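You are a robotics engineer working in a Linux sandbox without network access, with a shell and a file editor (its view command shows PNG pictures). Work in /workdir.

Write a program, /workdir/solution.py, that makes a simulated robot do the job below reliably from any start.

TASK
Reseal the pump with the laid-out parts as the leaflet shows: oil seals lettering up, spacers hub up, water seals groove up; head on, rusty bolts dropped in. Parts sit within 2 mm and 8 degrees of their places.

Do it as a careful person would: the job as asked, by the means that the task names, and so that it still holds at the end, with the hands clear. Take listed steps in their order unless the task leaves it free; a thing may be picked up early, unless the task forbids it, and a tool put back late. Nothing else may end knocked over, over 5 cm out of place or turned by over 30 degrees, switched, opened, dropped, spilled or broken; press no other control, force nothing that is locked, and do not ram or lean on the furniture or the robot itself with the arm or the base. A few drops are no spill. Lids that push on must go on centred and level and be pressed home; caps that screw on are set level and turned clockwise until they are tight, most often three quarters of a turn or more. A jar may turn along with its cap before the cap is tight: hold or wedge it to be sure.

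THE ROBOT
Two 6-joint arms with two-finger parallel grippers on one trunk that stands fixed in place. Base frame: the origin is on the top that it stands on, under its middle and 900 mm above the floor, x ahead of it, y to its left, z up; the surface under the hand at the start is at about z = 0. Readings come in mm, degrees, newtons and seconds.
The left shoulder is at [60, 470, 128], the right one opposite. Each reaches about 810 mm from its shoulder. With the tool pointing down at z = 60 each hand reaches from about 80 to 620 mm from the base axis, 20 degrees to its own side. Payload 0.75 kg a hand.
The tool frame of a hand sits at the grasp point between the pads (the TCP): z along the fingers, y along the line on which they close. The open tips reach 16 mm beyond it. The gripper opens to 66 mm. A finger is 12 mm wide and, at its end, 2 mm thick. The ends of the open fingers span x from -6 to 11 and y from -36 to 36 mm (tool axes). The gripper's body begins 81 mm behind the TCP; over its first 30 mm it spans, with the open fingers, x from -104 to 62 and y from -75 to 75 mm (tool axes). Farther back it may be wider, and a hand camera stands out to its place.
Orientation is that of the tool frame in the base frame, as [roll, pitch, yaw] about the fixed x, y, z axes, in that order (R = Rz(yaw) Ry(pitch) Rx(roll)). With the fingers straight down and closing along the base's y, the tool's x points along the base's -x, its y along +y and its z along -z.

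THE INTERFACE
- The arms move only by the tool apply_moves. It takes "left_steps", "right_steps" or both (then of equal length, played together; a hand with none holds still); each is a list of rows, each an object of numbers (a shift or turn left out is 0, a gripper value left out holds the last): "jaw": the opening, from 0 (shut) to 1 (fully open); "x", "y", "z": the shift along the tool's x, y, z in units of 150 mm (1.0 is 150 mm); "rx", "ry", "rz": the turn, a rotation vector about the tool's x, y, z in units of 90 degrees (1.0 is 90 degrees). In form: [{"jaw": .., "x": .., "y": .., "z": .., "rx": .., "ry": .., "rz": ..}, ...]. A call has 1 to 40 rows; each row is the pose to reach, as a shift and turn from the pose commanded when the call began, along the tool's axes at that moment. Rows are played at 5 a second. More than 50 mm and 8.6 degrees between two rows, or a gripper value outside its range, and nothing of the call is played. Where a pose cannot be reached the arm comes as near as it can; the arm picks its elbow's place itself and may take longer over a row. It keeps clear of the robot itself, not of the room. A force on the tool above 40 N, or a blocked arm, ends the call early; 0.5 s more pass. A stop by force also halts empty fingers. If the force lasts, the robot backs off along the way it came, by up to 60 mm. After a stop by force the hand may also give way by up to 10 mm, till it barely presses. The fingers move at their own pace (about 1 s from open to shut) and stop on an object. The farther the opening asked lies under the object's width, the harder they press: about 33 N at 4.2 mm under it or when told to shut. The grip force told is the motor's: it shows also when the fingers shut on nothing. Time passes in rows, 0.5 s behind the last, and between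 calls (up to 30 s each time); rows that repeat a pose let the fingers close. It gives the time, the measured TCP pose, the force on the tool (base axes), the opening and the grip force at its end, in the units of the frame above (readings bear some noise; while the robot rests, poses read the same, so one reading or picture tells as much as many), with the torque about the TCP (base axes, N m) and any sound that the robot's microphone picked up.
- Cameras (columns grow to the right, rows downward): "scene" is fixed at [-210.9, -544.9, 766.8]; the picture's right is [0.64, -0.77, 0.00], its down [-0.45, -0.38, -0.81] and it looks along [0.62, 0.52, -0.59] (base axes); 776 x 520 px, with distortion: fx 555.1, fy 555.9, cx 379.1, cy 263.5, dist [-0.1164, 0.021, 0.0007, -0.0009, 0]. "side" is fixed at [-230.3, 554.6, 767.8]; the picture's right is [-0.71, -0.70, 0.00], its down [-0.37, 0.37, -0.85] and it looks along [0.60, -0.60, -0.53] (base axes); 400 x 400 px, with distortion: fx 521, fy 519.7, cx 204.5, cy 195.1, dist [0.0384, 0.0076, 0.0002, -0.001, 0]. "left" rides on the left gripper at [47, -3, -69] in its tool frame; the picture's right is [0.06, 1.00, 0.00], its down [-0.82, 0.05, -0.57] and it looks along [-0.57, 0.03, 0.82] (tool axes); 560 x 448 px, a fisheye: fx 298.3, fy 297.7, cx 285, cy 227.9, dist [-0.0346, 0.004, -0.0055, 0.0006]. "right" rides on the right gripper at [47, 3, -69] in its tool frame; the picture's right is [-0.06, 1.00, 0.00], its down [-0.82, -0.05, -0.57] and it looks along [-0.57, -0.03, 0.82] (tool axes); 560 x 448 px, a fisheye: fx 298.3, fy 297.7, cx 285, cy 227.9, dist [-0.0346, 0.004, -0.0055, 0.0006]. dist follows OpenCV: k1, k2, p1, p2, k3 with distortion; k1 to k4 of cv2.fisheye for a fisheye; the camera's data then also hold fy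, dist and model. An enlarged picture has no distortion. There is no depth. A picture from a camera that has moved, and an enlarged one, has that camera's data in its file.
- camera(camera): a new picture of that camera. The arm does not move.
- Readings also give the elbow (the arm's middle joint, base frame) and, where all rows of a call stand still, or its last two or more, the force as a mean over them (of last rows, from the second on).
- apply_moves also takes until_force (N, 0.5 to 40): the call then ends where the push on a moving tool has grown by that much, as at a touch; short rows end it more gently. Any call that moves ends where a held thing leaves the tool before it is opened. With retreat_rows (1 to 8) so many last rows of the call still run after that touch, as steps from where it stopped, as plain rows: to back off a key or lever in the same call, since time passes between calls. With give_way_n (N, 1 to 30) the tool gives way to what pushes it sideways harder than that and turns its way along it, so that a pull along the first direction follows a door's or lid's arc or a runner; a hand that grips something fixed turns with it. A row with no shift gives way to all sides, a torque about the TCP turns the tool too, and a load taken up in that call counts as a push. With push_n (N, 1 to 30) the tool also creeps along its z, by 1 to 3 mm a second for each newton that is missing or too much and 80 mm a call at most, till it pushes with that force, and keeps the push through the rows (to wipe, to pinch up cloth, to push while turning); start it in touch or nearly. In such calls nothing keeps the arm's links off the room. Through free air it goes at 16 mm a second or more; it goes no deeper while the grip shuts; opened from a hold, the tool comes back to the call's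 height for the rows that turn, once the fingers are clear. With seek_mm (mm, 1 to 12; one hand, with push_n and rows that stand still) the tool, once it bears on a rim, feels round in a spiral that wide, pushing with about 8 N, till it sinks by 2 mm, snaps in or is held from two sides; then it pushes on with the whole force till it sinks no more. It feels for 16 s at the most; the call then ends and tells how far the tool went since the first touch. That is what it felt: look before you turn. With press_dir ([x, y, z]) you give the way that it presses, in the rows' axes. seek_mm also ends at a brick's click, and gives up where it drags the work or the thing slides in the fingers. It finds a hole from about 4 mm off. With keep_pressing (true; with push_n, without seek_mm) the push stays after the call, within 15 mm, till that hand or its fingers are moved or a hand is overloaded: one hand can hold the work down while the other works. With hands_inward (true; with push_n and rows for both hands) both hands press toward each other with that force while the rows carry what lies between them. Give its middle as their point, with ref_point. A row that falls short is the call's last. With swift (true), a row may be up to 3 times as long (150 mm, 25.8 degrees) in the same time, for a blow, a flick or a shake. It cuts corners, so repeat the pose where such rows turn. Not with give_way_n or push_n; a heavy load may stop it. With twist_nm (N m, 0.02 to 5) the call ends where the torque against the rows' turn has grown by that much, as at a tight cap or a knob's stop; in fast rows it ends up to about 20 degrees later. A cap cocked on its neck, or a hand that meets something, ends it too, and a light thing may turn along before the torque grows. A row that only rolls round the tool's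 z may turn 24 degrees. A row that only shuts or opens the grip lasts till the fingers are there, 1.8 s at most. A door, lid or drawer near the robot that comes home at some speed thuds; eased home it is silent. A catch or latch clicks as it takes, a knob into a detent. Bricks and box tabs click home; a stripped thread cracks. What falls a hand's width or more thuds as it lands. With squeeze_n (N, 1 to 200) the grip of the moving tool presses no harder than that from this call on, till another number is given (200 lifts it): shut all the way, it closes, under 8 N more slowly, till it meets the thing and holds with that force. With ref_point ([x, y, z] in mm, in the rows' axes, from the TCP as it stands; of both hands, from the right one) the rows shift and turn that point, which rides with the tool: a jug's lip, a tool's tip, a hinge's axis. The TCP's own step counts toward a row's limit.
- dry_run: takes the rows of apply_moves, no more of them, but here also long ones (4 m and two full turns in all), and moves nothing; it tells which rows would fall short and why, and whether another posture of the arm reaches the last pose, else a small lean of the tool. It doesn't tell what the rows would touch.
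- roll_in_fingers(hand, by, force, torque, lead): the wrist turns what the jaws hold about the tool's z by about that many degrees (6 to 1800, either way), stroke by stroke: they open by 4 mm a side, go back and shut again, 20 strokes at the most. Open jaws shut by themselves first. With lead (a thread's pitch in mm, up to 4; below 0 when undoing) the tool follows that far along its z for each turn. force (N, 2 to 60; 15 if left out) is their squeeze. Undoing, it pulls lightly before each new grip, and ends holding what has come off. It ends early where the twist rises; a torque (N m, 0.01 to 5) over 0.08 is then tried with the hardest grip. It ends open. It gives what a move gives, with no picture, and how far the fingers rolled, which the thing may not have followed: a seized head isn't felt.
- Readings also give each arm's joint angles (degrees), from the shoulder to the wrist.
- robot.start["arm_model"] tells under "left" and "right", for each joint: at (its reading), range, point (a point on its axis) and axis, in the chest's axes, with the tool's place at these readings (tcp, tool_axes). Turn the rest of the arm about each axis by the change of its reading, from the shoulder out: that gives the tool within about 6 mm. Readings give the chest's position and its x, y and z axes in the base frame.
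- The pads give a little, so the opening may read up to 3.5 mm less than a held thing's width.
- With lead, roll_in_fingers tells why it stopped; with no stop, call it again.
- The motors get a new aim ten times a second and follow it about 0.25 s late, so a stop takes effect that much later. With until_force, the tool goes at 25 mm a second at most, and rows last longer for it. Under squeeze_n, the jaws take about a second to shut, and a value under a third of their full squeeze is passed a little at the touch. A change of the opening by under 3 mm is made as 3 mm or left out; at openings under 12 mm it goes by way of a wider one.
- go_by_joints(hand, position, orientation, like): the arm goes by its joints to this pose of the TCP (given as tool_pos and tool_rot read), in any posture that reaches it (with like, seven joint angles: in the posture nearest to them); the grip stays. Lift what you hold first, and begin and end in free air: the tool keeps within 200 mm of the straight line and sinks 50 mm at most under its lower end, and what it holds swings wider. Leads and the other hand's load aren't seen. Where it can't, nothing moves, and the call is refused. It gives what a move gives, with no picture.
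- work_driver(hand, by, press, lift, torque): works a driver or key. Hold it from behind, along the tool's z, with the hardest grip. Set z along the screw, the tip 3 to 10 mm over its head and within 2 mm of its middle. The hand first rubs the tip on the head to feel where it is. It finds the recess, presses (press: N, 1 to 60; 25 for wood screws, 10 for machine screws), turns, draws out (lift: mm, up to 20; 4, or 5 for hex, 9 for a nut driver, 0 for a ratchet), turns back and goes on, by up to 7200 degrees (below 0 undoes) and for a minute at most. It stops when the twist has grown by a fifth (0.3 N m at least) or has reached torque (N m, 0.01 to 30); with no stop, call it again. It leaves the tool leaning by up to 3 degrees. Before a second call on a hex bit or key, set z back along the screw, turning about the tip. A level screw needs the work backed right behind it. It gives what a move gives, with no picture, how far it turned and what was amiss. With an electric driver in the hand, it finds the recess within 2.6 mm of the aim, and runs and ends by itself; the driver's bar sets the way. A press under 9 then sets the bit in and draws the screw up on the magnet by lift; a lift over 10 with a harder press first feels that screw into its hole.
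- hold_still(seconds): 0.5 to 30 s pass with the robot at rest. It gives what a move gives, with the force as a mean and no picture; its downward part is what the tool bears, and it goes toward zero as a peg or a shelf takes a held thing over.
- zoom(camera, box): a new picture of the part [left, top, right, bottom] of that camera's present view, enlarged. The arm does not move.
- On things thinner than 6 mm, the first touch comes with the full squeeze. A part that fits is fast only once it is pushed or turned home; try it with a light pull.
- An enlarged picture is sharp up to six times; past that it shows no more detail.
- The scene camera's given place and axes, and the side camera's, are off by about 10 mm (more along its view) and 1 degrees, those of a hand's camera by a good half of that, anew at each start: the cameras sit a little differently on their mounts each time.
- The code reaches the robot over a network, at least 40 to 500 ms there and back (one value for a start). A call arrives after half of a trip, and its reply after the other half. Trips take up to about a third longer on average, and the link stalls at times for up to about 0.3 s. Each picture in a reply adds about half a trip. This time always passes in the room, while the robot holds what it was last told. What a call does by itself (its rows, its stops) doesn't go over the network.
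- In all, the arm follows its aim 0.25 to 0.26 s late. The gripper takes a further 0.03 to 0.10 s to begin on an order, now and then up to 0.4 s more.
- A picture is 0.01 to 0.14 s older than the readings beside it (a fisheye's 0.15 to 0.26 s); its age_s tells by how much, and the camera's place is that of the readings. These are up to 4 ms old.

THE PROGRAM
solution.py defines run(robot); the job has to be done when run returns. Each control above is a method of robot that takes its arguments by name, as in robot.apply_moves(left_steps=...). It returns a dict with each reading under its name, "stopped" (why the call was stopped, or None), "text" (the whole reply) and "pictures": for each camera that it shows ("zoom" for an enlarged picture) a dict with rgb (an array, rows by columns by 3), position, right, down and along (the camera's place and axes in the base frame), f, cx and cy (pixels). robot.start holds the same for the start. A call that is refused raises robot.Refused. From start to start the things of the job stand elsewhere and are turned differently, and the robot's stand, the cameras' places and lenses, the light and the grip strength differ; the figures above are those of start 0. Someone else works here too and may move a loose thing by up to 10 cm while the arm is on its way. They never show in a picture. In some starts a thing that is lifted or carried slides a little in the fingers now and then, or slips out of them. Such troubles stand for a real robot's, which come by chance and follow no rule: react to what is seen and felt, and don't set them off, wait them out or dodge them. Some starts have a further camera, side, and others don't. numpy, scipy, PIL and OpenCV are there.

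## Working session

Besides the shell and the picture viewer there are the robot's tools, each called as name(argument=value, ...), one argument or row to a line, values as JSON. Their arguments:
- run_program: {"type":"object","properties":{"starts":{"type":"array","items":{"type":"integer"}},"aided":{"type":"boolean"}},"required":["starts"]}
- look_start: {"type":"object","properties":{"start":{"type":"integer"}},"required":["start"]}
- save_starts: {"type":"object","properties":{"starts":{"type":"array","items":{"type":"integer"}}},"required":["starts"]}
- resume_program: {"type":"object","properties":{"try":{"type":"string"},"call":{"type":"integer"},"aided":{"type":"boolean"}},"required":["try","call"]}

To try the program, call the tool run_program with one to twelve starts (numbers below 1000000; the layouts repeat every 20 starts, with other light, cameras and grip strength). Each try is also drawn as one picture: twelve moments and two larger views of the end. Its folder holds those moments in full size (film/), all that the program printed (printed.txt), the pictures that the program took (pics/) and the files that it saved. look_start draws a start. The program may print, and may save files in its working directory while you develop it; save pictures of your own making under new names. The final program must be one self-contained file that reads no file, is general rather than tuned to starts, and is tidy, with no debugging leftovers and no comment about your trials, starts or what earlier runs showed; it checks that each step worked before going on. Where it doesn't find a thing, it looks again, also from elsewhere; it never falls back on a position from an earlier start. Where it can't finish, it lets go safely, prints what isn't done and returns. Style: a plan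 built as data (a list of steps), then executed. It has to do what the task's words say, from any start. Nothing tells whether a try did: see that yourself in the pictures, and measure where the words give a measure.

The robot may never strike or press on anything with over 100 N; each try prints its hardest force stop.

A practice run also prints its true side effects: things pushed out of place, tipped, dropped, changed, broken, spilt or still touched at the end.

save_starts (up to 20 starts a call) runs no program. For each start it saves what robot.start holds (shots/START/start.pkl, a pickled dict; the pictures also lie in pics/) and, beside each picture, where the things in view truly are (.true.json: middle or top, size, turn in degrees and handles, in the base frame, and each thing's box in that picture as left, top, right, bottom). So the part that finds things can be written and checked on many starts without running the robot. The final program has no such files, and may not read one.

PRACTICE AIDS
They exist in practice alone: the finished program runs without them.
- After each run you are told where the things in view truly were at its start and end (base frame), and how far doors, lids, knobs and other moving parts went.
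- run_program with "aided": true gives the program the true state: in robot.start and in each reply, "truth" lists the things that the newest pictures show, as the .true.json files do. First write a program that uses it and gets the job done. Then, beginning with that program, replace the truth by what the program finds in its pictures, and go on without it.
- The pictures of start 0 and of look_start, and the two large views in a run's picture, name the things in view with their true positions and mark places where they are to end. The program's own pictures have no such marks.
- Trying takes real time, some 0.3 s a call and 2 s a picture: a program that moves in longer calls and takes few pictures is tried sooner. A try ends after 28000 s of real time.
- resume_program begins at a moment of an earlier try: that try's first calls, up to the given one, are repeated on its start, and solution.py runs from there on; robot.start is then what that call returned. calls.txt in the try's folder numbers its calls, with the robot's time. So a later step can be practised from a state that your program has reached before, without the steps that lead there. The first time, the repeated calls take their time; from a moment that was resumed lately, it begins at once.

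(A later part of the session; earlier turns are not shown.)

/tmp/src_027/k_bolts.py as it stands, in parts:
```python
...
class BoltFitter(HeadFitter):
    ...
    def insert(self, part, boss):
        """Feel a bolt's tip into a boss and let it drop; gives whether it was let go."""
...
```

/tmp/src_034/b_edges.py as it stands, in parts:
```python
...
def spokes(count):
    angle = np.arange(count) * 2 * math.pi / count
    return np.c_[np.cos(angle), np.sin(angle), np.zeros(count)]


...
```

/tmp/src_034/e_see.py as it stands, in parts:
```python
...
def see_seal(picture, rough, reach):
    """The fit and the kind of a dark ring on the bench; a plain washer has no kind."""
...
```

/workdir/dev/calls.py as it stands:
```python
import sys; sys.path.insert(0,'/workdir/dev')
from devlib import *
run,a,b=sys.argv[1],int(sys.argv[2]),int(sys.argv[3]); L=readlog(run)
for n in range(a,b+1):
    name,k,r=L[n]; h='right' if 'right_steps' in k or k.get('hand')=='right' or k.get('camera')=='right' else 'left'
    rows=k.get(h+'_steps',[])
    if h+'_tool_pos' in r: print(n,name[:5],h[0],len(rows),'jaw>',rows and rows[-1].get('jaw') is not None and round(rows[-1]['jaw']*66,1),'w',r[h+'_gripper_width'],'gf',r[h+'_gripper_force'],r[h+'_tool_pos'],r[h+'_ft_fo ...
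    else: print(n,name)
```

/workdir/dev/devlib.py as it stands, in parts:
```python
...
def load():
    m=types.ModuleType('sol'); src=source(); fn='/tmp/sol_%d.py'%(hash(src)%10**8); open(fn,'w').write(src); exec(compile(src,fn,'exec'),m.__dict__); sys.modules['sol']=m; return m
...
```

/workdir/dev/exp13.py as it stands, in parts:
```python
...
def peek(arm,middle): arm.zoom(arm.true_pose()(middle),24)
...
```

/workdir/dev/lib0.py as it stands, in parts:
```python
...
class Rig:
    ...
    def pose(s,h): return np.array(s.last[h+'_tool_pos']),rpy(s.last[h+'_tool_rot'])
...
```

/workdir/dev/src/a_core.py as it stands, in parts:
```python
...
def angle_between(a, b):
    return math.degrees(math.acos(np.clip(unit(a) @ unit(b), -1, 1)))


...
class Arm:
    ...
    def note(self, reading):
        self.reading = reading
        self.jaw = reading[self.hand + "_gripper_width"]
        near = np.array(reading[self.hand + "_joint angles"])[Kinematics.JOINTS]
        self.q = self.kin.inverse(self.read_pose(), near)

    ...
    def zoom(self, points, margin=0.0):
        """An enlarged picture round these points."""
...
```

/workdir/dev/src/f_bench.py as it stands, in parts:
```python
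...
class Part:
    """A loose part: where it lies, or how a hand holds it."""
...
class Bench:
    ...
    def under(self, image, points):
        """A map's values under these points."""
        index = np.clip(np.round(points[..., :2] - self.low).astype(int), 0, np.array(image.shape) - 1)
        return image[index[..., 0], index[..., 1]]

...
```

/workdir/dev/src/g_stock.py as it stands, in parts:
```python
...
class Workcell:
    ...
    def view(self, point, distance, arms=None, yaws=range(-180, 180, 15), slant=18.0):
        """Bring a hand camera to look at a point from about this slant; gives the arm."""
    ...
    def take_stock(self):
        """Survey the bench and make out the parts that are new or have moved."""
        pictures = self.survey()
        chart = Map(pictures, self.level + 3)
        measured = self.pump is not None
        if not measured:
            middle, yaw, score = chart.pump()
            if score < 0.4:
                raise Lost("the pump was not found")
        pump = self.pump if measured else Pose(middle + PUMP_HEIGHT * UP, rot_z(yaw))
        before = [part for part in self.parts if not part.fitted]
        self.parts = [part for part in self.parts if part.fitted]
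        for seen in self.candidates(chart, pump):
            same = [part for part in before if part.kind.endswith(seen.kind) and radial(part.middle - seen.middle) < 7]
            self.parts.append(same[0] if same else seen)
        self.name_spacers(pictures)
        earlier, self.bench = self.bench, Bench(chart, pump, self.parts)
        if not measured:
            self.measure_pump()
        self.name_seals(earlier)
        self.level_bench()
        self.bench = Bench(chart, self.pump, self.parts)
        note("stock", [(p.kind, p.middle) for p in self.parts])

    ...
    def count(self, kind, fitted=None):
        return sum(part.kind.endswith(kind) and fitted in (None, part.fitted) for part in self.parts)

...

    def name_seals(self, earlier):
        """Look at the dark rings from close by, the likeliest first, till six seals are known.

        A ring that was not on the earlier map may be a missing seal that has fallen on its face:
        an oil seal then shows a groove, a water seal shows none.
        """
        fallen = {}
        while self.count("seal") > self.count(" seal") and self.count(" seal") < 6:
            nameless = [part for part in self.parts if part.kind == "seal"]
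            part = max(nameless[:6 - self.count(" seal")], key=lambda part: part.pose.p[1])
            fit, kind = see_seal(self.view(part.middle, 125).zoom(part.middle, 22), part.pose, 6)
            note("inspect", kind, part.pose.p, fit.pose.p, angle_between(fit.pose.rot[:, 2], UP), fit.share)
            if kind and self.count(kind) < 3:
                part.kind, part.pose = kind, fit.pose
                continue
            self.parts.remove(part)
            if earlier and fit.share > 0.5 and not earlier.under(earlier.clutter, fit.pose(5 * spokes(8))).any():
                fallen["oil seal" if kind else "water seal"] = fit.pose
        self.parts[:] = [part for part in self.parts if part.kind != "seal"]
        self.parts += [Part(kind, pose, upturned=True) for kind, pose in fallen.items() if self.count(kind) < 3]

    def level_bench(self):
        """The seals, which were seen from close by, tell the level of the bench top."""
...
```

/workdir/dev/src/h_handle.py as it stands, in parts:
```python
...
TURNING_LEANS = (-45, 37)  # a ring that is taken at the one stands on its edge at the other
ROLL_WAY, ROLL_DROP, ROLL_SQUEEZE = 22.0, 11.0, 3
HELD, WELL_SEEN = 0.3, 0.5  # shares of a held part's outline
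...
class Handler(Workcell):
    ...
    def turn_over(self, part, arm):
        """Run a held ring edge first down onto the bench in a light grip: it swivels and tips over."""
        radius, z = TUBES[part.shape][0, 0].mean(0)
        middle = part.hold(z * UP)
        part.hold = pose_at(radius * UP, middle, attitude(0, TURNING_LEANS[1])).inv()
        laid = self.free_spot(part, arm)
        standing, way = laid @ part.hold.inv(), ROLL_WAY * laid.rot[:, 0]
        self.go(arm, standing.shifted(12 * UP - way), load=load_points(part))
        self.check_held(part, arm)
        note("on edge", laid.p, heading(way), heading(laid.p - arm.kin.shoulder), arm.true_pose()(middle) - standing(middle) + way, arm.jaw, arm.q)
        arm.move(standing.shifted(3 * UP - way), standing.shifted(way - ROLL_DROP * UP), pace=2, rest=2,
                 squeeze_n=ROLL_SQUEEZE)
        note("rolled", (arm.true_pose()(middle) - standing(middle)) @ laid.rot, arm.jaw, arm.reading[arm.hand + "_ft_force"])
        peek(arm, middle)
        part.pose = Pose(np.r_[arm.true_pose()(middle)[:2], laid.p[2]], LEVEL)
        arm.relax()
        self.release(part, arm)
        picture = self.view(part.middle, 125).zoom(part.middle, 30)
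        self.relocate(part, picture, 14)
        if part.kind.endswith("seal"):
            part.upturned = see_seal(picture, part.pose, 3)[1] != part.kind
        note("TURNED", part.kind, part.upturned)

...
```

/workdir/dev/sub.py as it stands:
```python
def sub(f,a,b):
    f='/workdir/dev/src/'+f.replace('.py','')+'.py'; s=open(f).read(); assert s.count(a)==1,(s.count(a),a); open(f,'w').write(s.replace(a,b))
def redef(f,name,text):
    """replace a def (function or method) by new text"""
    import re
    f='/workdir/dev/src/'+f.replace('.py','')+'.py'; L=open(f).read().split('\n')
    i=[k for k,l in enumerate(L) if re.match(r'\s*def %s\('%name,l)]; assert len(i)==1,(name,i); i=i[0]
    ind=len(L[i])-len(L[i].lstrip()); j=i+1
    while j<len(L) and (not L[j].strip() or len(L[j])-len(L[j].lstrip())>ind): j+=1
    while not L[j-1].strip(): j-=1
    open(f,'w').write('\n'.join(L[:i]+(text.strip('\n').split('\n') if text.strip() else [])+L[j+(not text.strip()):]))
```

View /tmp/m.png

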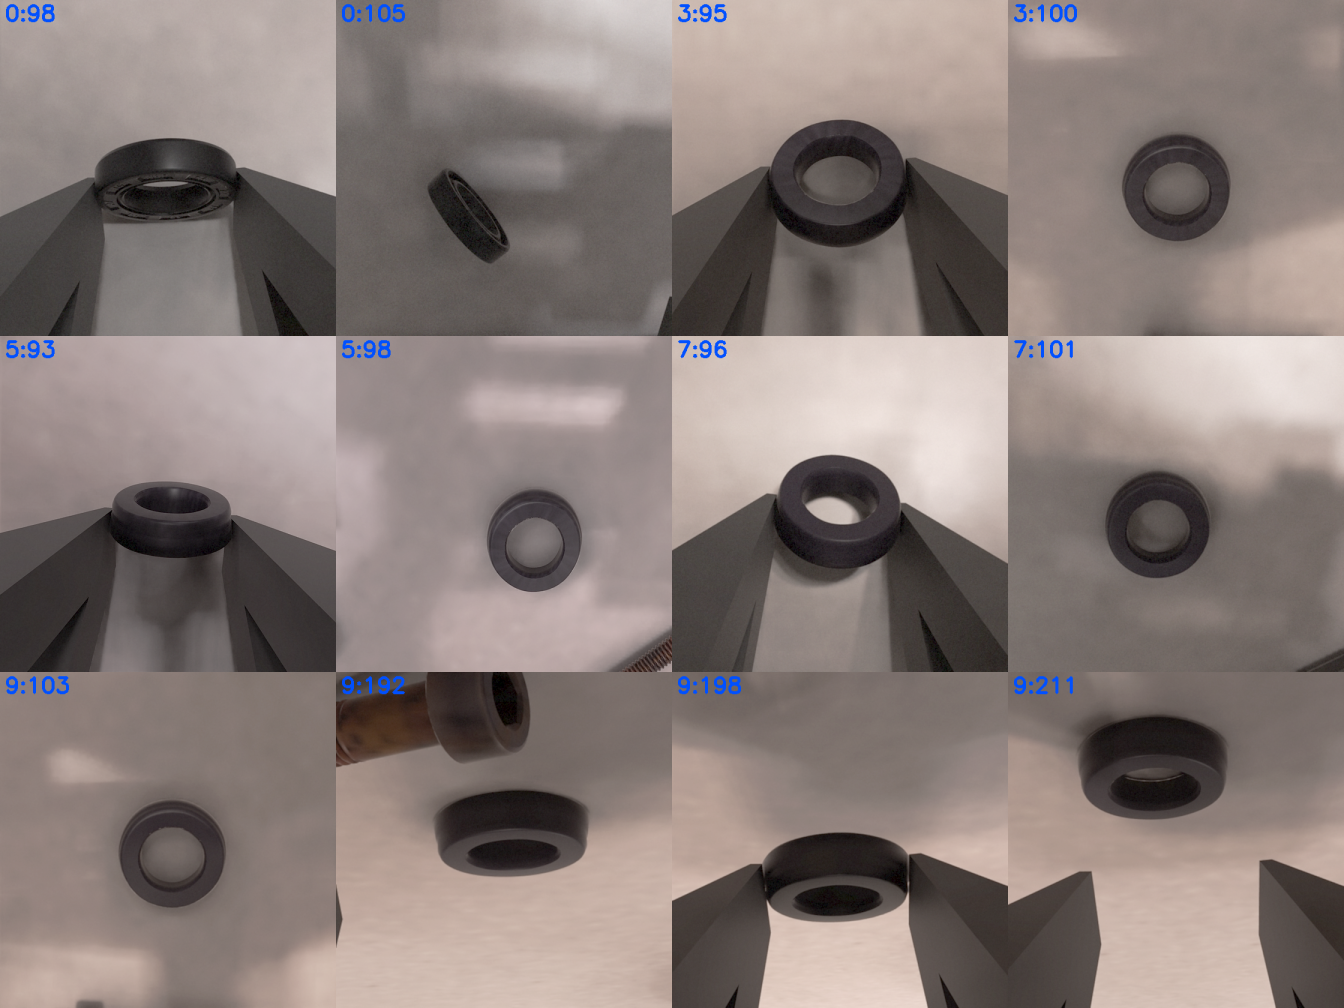

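```bash
cd /workdir; python - <<'E'
import sys; sys.path.insert(0,'dev')
from sub import *
sub('h_handle','= 22.0, 11.0, 3','= 22.0, 11.0, 4.5')
sub('h_handle','''        peek(arm, middle)
''','')
redef('g_stock','name_seals','''
    def name_seals(self, earlier):
        """Look at the dark rings from close by, the likeliest first, till six seals are known.

        A ring that was not on the earlier map and shows the wrong face is a missing seal, fallen upside down.
        """
        fallen = []
        while self.count(" seal") < min(6, self.count("seal")):
            nameless = [part for part in self.parts if part.kind == "seal"]
            part = max(nameless[:6 - self.count(" seal")], key=lambda part: part.pose.p[1])
            fit, kind = see_seal(self.view(part.middle, 125).zoom(part.middle, 22), part.pose, 6)
            note("inspect", kind, part.pose.p, fit.pose.p, angle_between(fit.pose.rot[:, 2], UP), fit.share)
            if kind and self.count(kind) < 3:
                part.kind, part.pose = kind, fit.pose
                continue
            self.parts.remove(part)
            if earlier and fit.share > 0.5 and not earlier.under(earlier.clutter, part.pose(5 * spokes(8))).any():
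                fallen.append(part.pose)
        self.parts[:] = [part for part in self.parts if part.kind != "seal"]
        missing = [kind for kind in ("oil seal", "water seal") if self.count(kind) < 3]
        self.parts += [Part(kind, pose, upturned=True) for kind, pose in zip(missing, fallen)]
''')
E
grep -n "peek" dev/src/*.py; grep -h -E "hold clean spacer" -A1 runs/035_start*/out.txt | grep -B1 "on edge" | grep hold | cut -c1-110 | head -24 | awk 'NR%2==0'; grep -h relaxed -A2 runs/035_start*/out.txt | cut -c1-120 | head -30
```

```text
[166] hold clean spacer [ 8.03  0.52 16.39] [ 0.6   0.02 -0.3 ] 1.50 0.69 jaw 24.80
[155] hold clean spacer [ 8.29  0.48 17.18] [-0.01 -0.02  0.15] 0.11 0.74 jaw 24.90
[157] hold clean spacer [ 8.44  0.48 16.39] [ 0.59 -0.02 -0.1 ] 0.15 0.71 jaw 25.00
[170] hold clean spacer [ 6.72  0.7  17.25] [-0.09  0.2  -0.34] 0.82 0.70 jaw 25.10
[157] hold clean spacer [ 8.46  0.32 16.15] [-0.01 -0.18 -0.61] 1.23 0.70 jaw 25.00
[157] hold clean spacer [ 7.29  0.35 17.19] [-0.41 -0.15 -0.02] 0.10 0.69 jaw 24.80
[157] hold clean spacer [ 8.82  0.66 17.31] [-0.1   0.16 -0.5 ] 0.09 0.67 jaw 24.90
[161] hold clean spacer [ 7.77  0.4  16.97] [ 0.32 -0.1   0.38] 0.21 0.77 jaw 24.80
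[157] hold clean spacer [ 8.23  0.53 16.79] [ 0.61  0.03 -0.46] 1.52 0.61 jaw 24.70
[155] hold clean spacer [ 7.78  0.51 17.35] [0.11 0.01 0.08] 0.20 0.76 jaw 24.90
[156] hold clean spacer [ 7.98  0.11 16.32] [ 0.14 -0.39 -0.77] 1.47 0.68 jaw 25.00
[161] hold clean spacer [ 6.4   0.61 17.99] [-0.23  0.11 -0.21] 0.08 0.70 jaw 25.00
[91] relaxed
[95] hold oil seal [ 5.71  0.69 24.01] [-3.8   0.19  5.86] 0.30 0.57 jaw 19.40
[96] on edge [286.   120.    -1.39] -150.00 69.05 [-2.52 -0.67 11.25] 19.40 [  75.77   47.1    60.39  -31.27   51.03 -11
--
[84] relaxed
[88] hold oil seal [ 9.09  0.48 17.14] [-0.76 -0.02  0.26] 0.54 0.66 jaw 19.50
[89] on edge [166.   -48.    -0.23] 30.00 -78.41 [-0.47  0.08 12.72] 19.50 [65.84 39.17 77.13 41.96 64.65 80.43]
--
[95] relaxed
[99] hold water seal [ 4.32  0.76 22.99] [-3.99  0.26  5.13] 1.75 0.58 jaw 18.30
[100] on edge [262.   -12.     1.13] 150.00 66.19 [-2.71  1.17 10.97] 18.30 [ 79.85  43.2   68.32 -38.21  83.92 -67.64]
--
[204] relaxed
[208] hold water seal [ 7.66  0.38 16.77] [-0.09 -0.12 -0.23] 0.51 0.41 jaw 18.20
[209] on edge [190.   -24.     1.13] 30.00 -75.25 [ 2.06  0.16 12.11] 18.20 [62.57 37.4  80.84 40.62 65.95 69.86]
--
[204] relaxed
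[208] hold oil seal [ 3.66  0.33 18.52] [-1.12 -0.17  0.74] 0.45 0.78 jaw 19.30
[208] FETCHED oil seal False
--
[153] relaxed
[157] hold clean spacer [ 8.82  0.66 17.31] [-0.1   0.16 -0.5 ] 0.09 0.67 jaw 24.90
[159] on edge [178.    12.    -0.94] 0.00 -75.56 [ 0.56 -0.18 12.88] 24.90 [63.38 40.28 74.17 33.3  84.05 56.86]
--
[187] relaxed
[191] hold oil seal [ 3.46  0.91 20.39] [ 1.61  0.41 -1.89] 3.75 0.60 jaw 19.40
[193] put down [127.7   -9.18  -0.94] [ 2.28 -2.72  0.95]
--
[175] relaxed
[179] hold clean spacer [ 2.04  0.36 20.23] [-0.39 -0.14 -0.37] 0.48 0.85 jaw 17.80
```

```bash
cd /workdir; for f in $(grep -l relaxed runs/035_start*/out.txt); do r=$(basename $(dirname $f)); for n in $(grep relaxed $f | sed 's/\[\([0-9]*\)\].*/\1/'); do echo "$r: $(grep -B2 "^\[$n\] relaxed" $f | head -2 | cut -c1-100 | tr '\n' ' ')"; python dev/calls.py $r $n $((n+2)) | cut -c1-110; done; done
```

```text
035_start0: [86] relocate oil seal [354.89  96.84  -3.1 ] [ 0.42  0.97 -3.37] 0.73 0.63 False [91] down [0.73 0.24 1.61] right 100 -45 0 
91 apply r 2 jaw> False w 29.4 gf 0.2 [363.6, 89.5, 23.4] [-7.9, -10.4, 7.1]  []
92 apply r 2 jaw> False w 29.2 gf 0.1 [363.4, 89.5, 23.5] [-6.3, -6.4, -1.7]  []
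93 apply r 2 jaw> 0.0 w 19.4 gf 9.8 [363.3, 89.4, 23.6] [-4.2, -5.8, -0.3]  []
035_start10: [80] relocate oil seal [ 269.71 -170.98    0.38] [ 0.11 -1.61  1.07] 1.60 0.84 False [84] down [ 0.59 -0.51  0.65] left -50 -45 0 
84 apply l 2 jaw> False w 29.0 gf 0.0 [267.1, -169.1, 19.6] [-4.4, 15.5, 3.5]  []
85 apply l 2 jaw> False w 29.0 gf 0.0 [267.2, -169.1, 19.9] [-0.3, -1.5, 0.0]  []
86 apply l 2 jaw> 0.0 w 19.5 gf 9.1 [267.3, -169.2, 20.1] [-0.3, 0.9, -0.1]  []
035_start11: [90] relocate water seal [382.23  77.11   3.69] [-1.25  1.67  1.86] 0.77 0.73 False [95] down [-0.84 -0.37  0.52] right 90 -45 0 
95 apply r 2 jaw> False w 30.0 gf 0.1 [371.6, 73.8, 14.3] [-5.8, -7.1, 3.3]  []
96 apply r 2 jaw> False w 30.0 gf 0.1 [371.7, 73.4, 14.4] [1.2, 1.8, -2.4]  []
97 apply r 2 jaw> 19.7 w 18.3 gf 3.2 [371.7, 73.4, 14.5] [1.4, 2.1, -1.1]  []
035_start11: [198] relocate water seal [244.76  -1.71   1.84] [-1.6   0.41 -0.4 ] 5.40 0.66 True [204] down [-0.44  0.12 -0.47] left 0 -45 0 
204 apply l 2 jaw> False w 29.7 gf 0.0 [237.1, -3.1, 15.8] [-0.2, 2.9, 3.7]  []
205 apply l 2 jaw> False w 29.7 gf 0.1 [237.0, -3.0, 15.8] [-0.4, 2.9, -2.4]  []
206 apply l 2 jaw> 19.7 w 18.2 gf 3.5 [237.0, -3.1, 16.0] [-0.2, 3.1, -1.9]  []
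035_start2: [200] relocate oil seal [208.53 -48.21   1.23] [-0.51 -0.98  0.29] 0.23 0.83 False [204] down [ 1.33 -2.11  1.34] left -10 0 0 
204 apply l 2 jaw> False w 28.6 gf 0.1 [212.0, -49.9, 15.4] [-0.3, -0.2, 4.6]  []
205 apply l 2 jaw> False w 28.6 gf 0.1 [211.7, -49.8, 15.4] [-0.8, 3.2, -1.8]  []
206 apply l 2 jaw> 0.0 w 19.3 gf 9.7 [212.4, -49.3, 15.7] [-1.6, 4.7, -0.3]  []
035_start4: [149] relocate clean spacer [195.39 -46.6    1.27] [ 0.58 -0.09  0.39] 1.05 0.71 True [153] down [-0.01 -0.28  0.08] left -140 -45 0 
153 apply l 6 jaw> False w 34.5 gf 0.1 [203.7, -45.8, 22.1] [-2.9, 6.2, 4.7]  []
154 apply l 2 jaw> False w 34.5 gf 0.0 [203.7, -45.7, 23.2] [-6.5, 8.1, -0.5]  []
155 apply l 2 jaw> 0.0 w 24.9 gf 10.2 [204.4, -45.9, 23.2] [2.9, -3.0, -0.1]  []
035_start4: [182] relocate oil seal [163.52 -48.02  -4.47] [-5.72 -2.79 -0.17] 3.48 0.68 True [187] down [ 0.92 -2.6   5.68] left -170 0 0 
187 apply l 2 jaw> False w 28.7 gf 0.3 [162.6, -54.0, 19.9] [-2.4, 13.6, 12.0]  []
188 apply l 2 jaw> False w 28.7 gf 0.1 [162.8, -54.0, 20.0] [1.0, -2.2, -2.0]  []
189 apply l 2 jaw> 0.0 w 19.4 gf 9.4 [162.9, -53.6, 20.3] [-1.2, 8.4, -0.7]  []
035_start5: [172] relocate clean spacer [277.76  95.52  -0.17] [-0.28  0.17 -0.15] 0.19 0.88 False [175] down [-0.5   0.73  1.5 ] left -130 0 0 
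175 apply l 2 jaw> False w 22.8 gf 0.0 [269.9, 97.8, 22.8] [-4.4, 5.7, 9.4]  []
176 apply l 2 jaw> False w 22.8 gf 0.0 [270.0, 97.7, 22.9] [4.3, -8.1, 1.5]  []
177 apply l 2 jaw> 0.0 w 17.8 gf 12.9 [270.5, 97.5, 23.0] [4.8, -6.6, -0.3]  []
035_start8: [183] relocate oil seal [245.03 -36.12  -1.77] [1.2  1.51 2.97] 2.65 0.85 True [188] down [-0.47  0.94  0.16] right -20 -45 0 
188 apply r 6 jaw> False w 29.0 gf 0.0 [236.5, -42.6, 13.6] [-1.1, -7.0, 3.0]  []
189 apply r 2 jaw> False w 29.0 gf 0.1 [236.4, -42.6, 13.6] [0.4, 9.1, -1.5]  []
190 apply r 2 jaw> 0.0 w 19.4 gf 10.1 [235.9, -43.3, 13.7] [-0.3, -2.7, 0.4]  []
035_start9: [173] relocate clean spacer [195.47 -48.26   1.74] [-1.48 -1.56  1.11] 0.43 0.82 False [181] down [ 0.54 -1.85  0.26] left -160 0 0 
181 apply l 2 jaw> False w 23.1 gf 0.6 [196.3, -43.3, 18.8] [-2.7, 12.8, 9.0]  []
182 apply l 2 jaw> False w 23.1 gf 0.3 [196.4, -43.5, 18.9] [2.3, -7.8, 1.5]  []
183 apply l 2 jaw> 0.0 w 17.8 gf 12.3 [196.9, -44.3, 19.1] [1.4, -8.5, 0.1]  []
```

```bash
cd /workdir; cp dev/exp11.py solution.py; python - <<'E'
import sys; sys.path.insert(0,'/workdir/dev')
from devlib import *
S=load(); print(len(S.PLAN))
E
rm -rf /tmp/src_036; cp -r dev/src /tmp/src_036; df -h /workdir | tail -1
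```

```text
16
/dev/vda        252G   15G   67G  19% /
```

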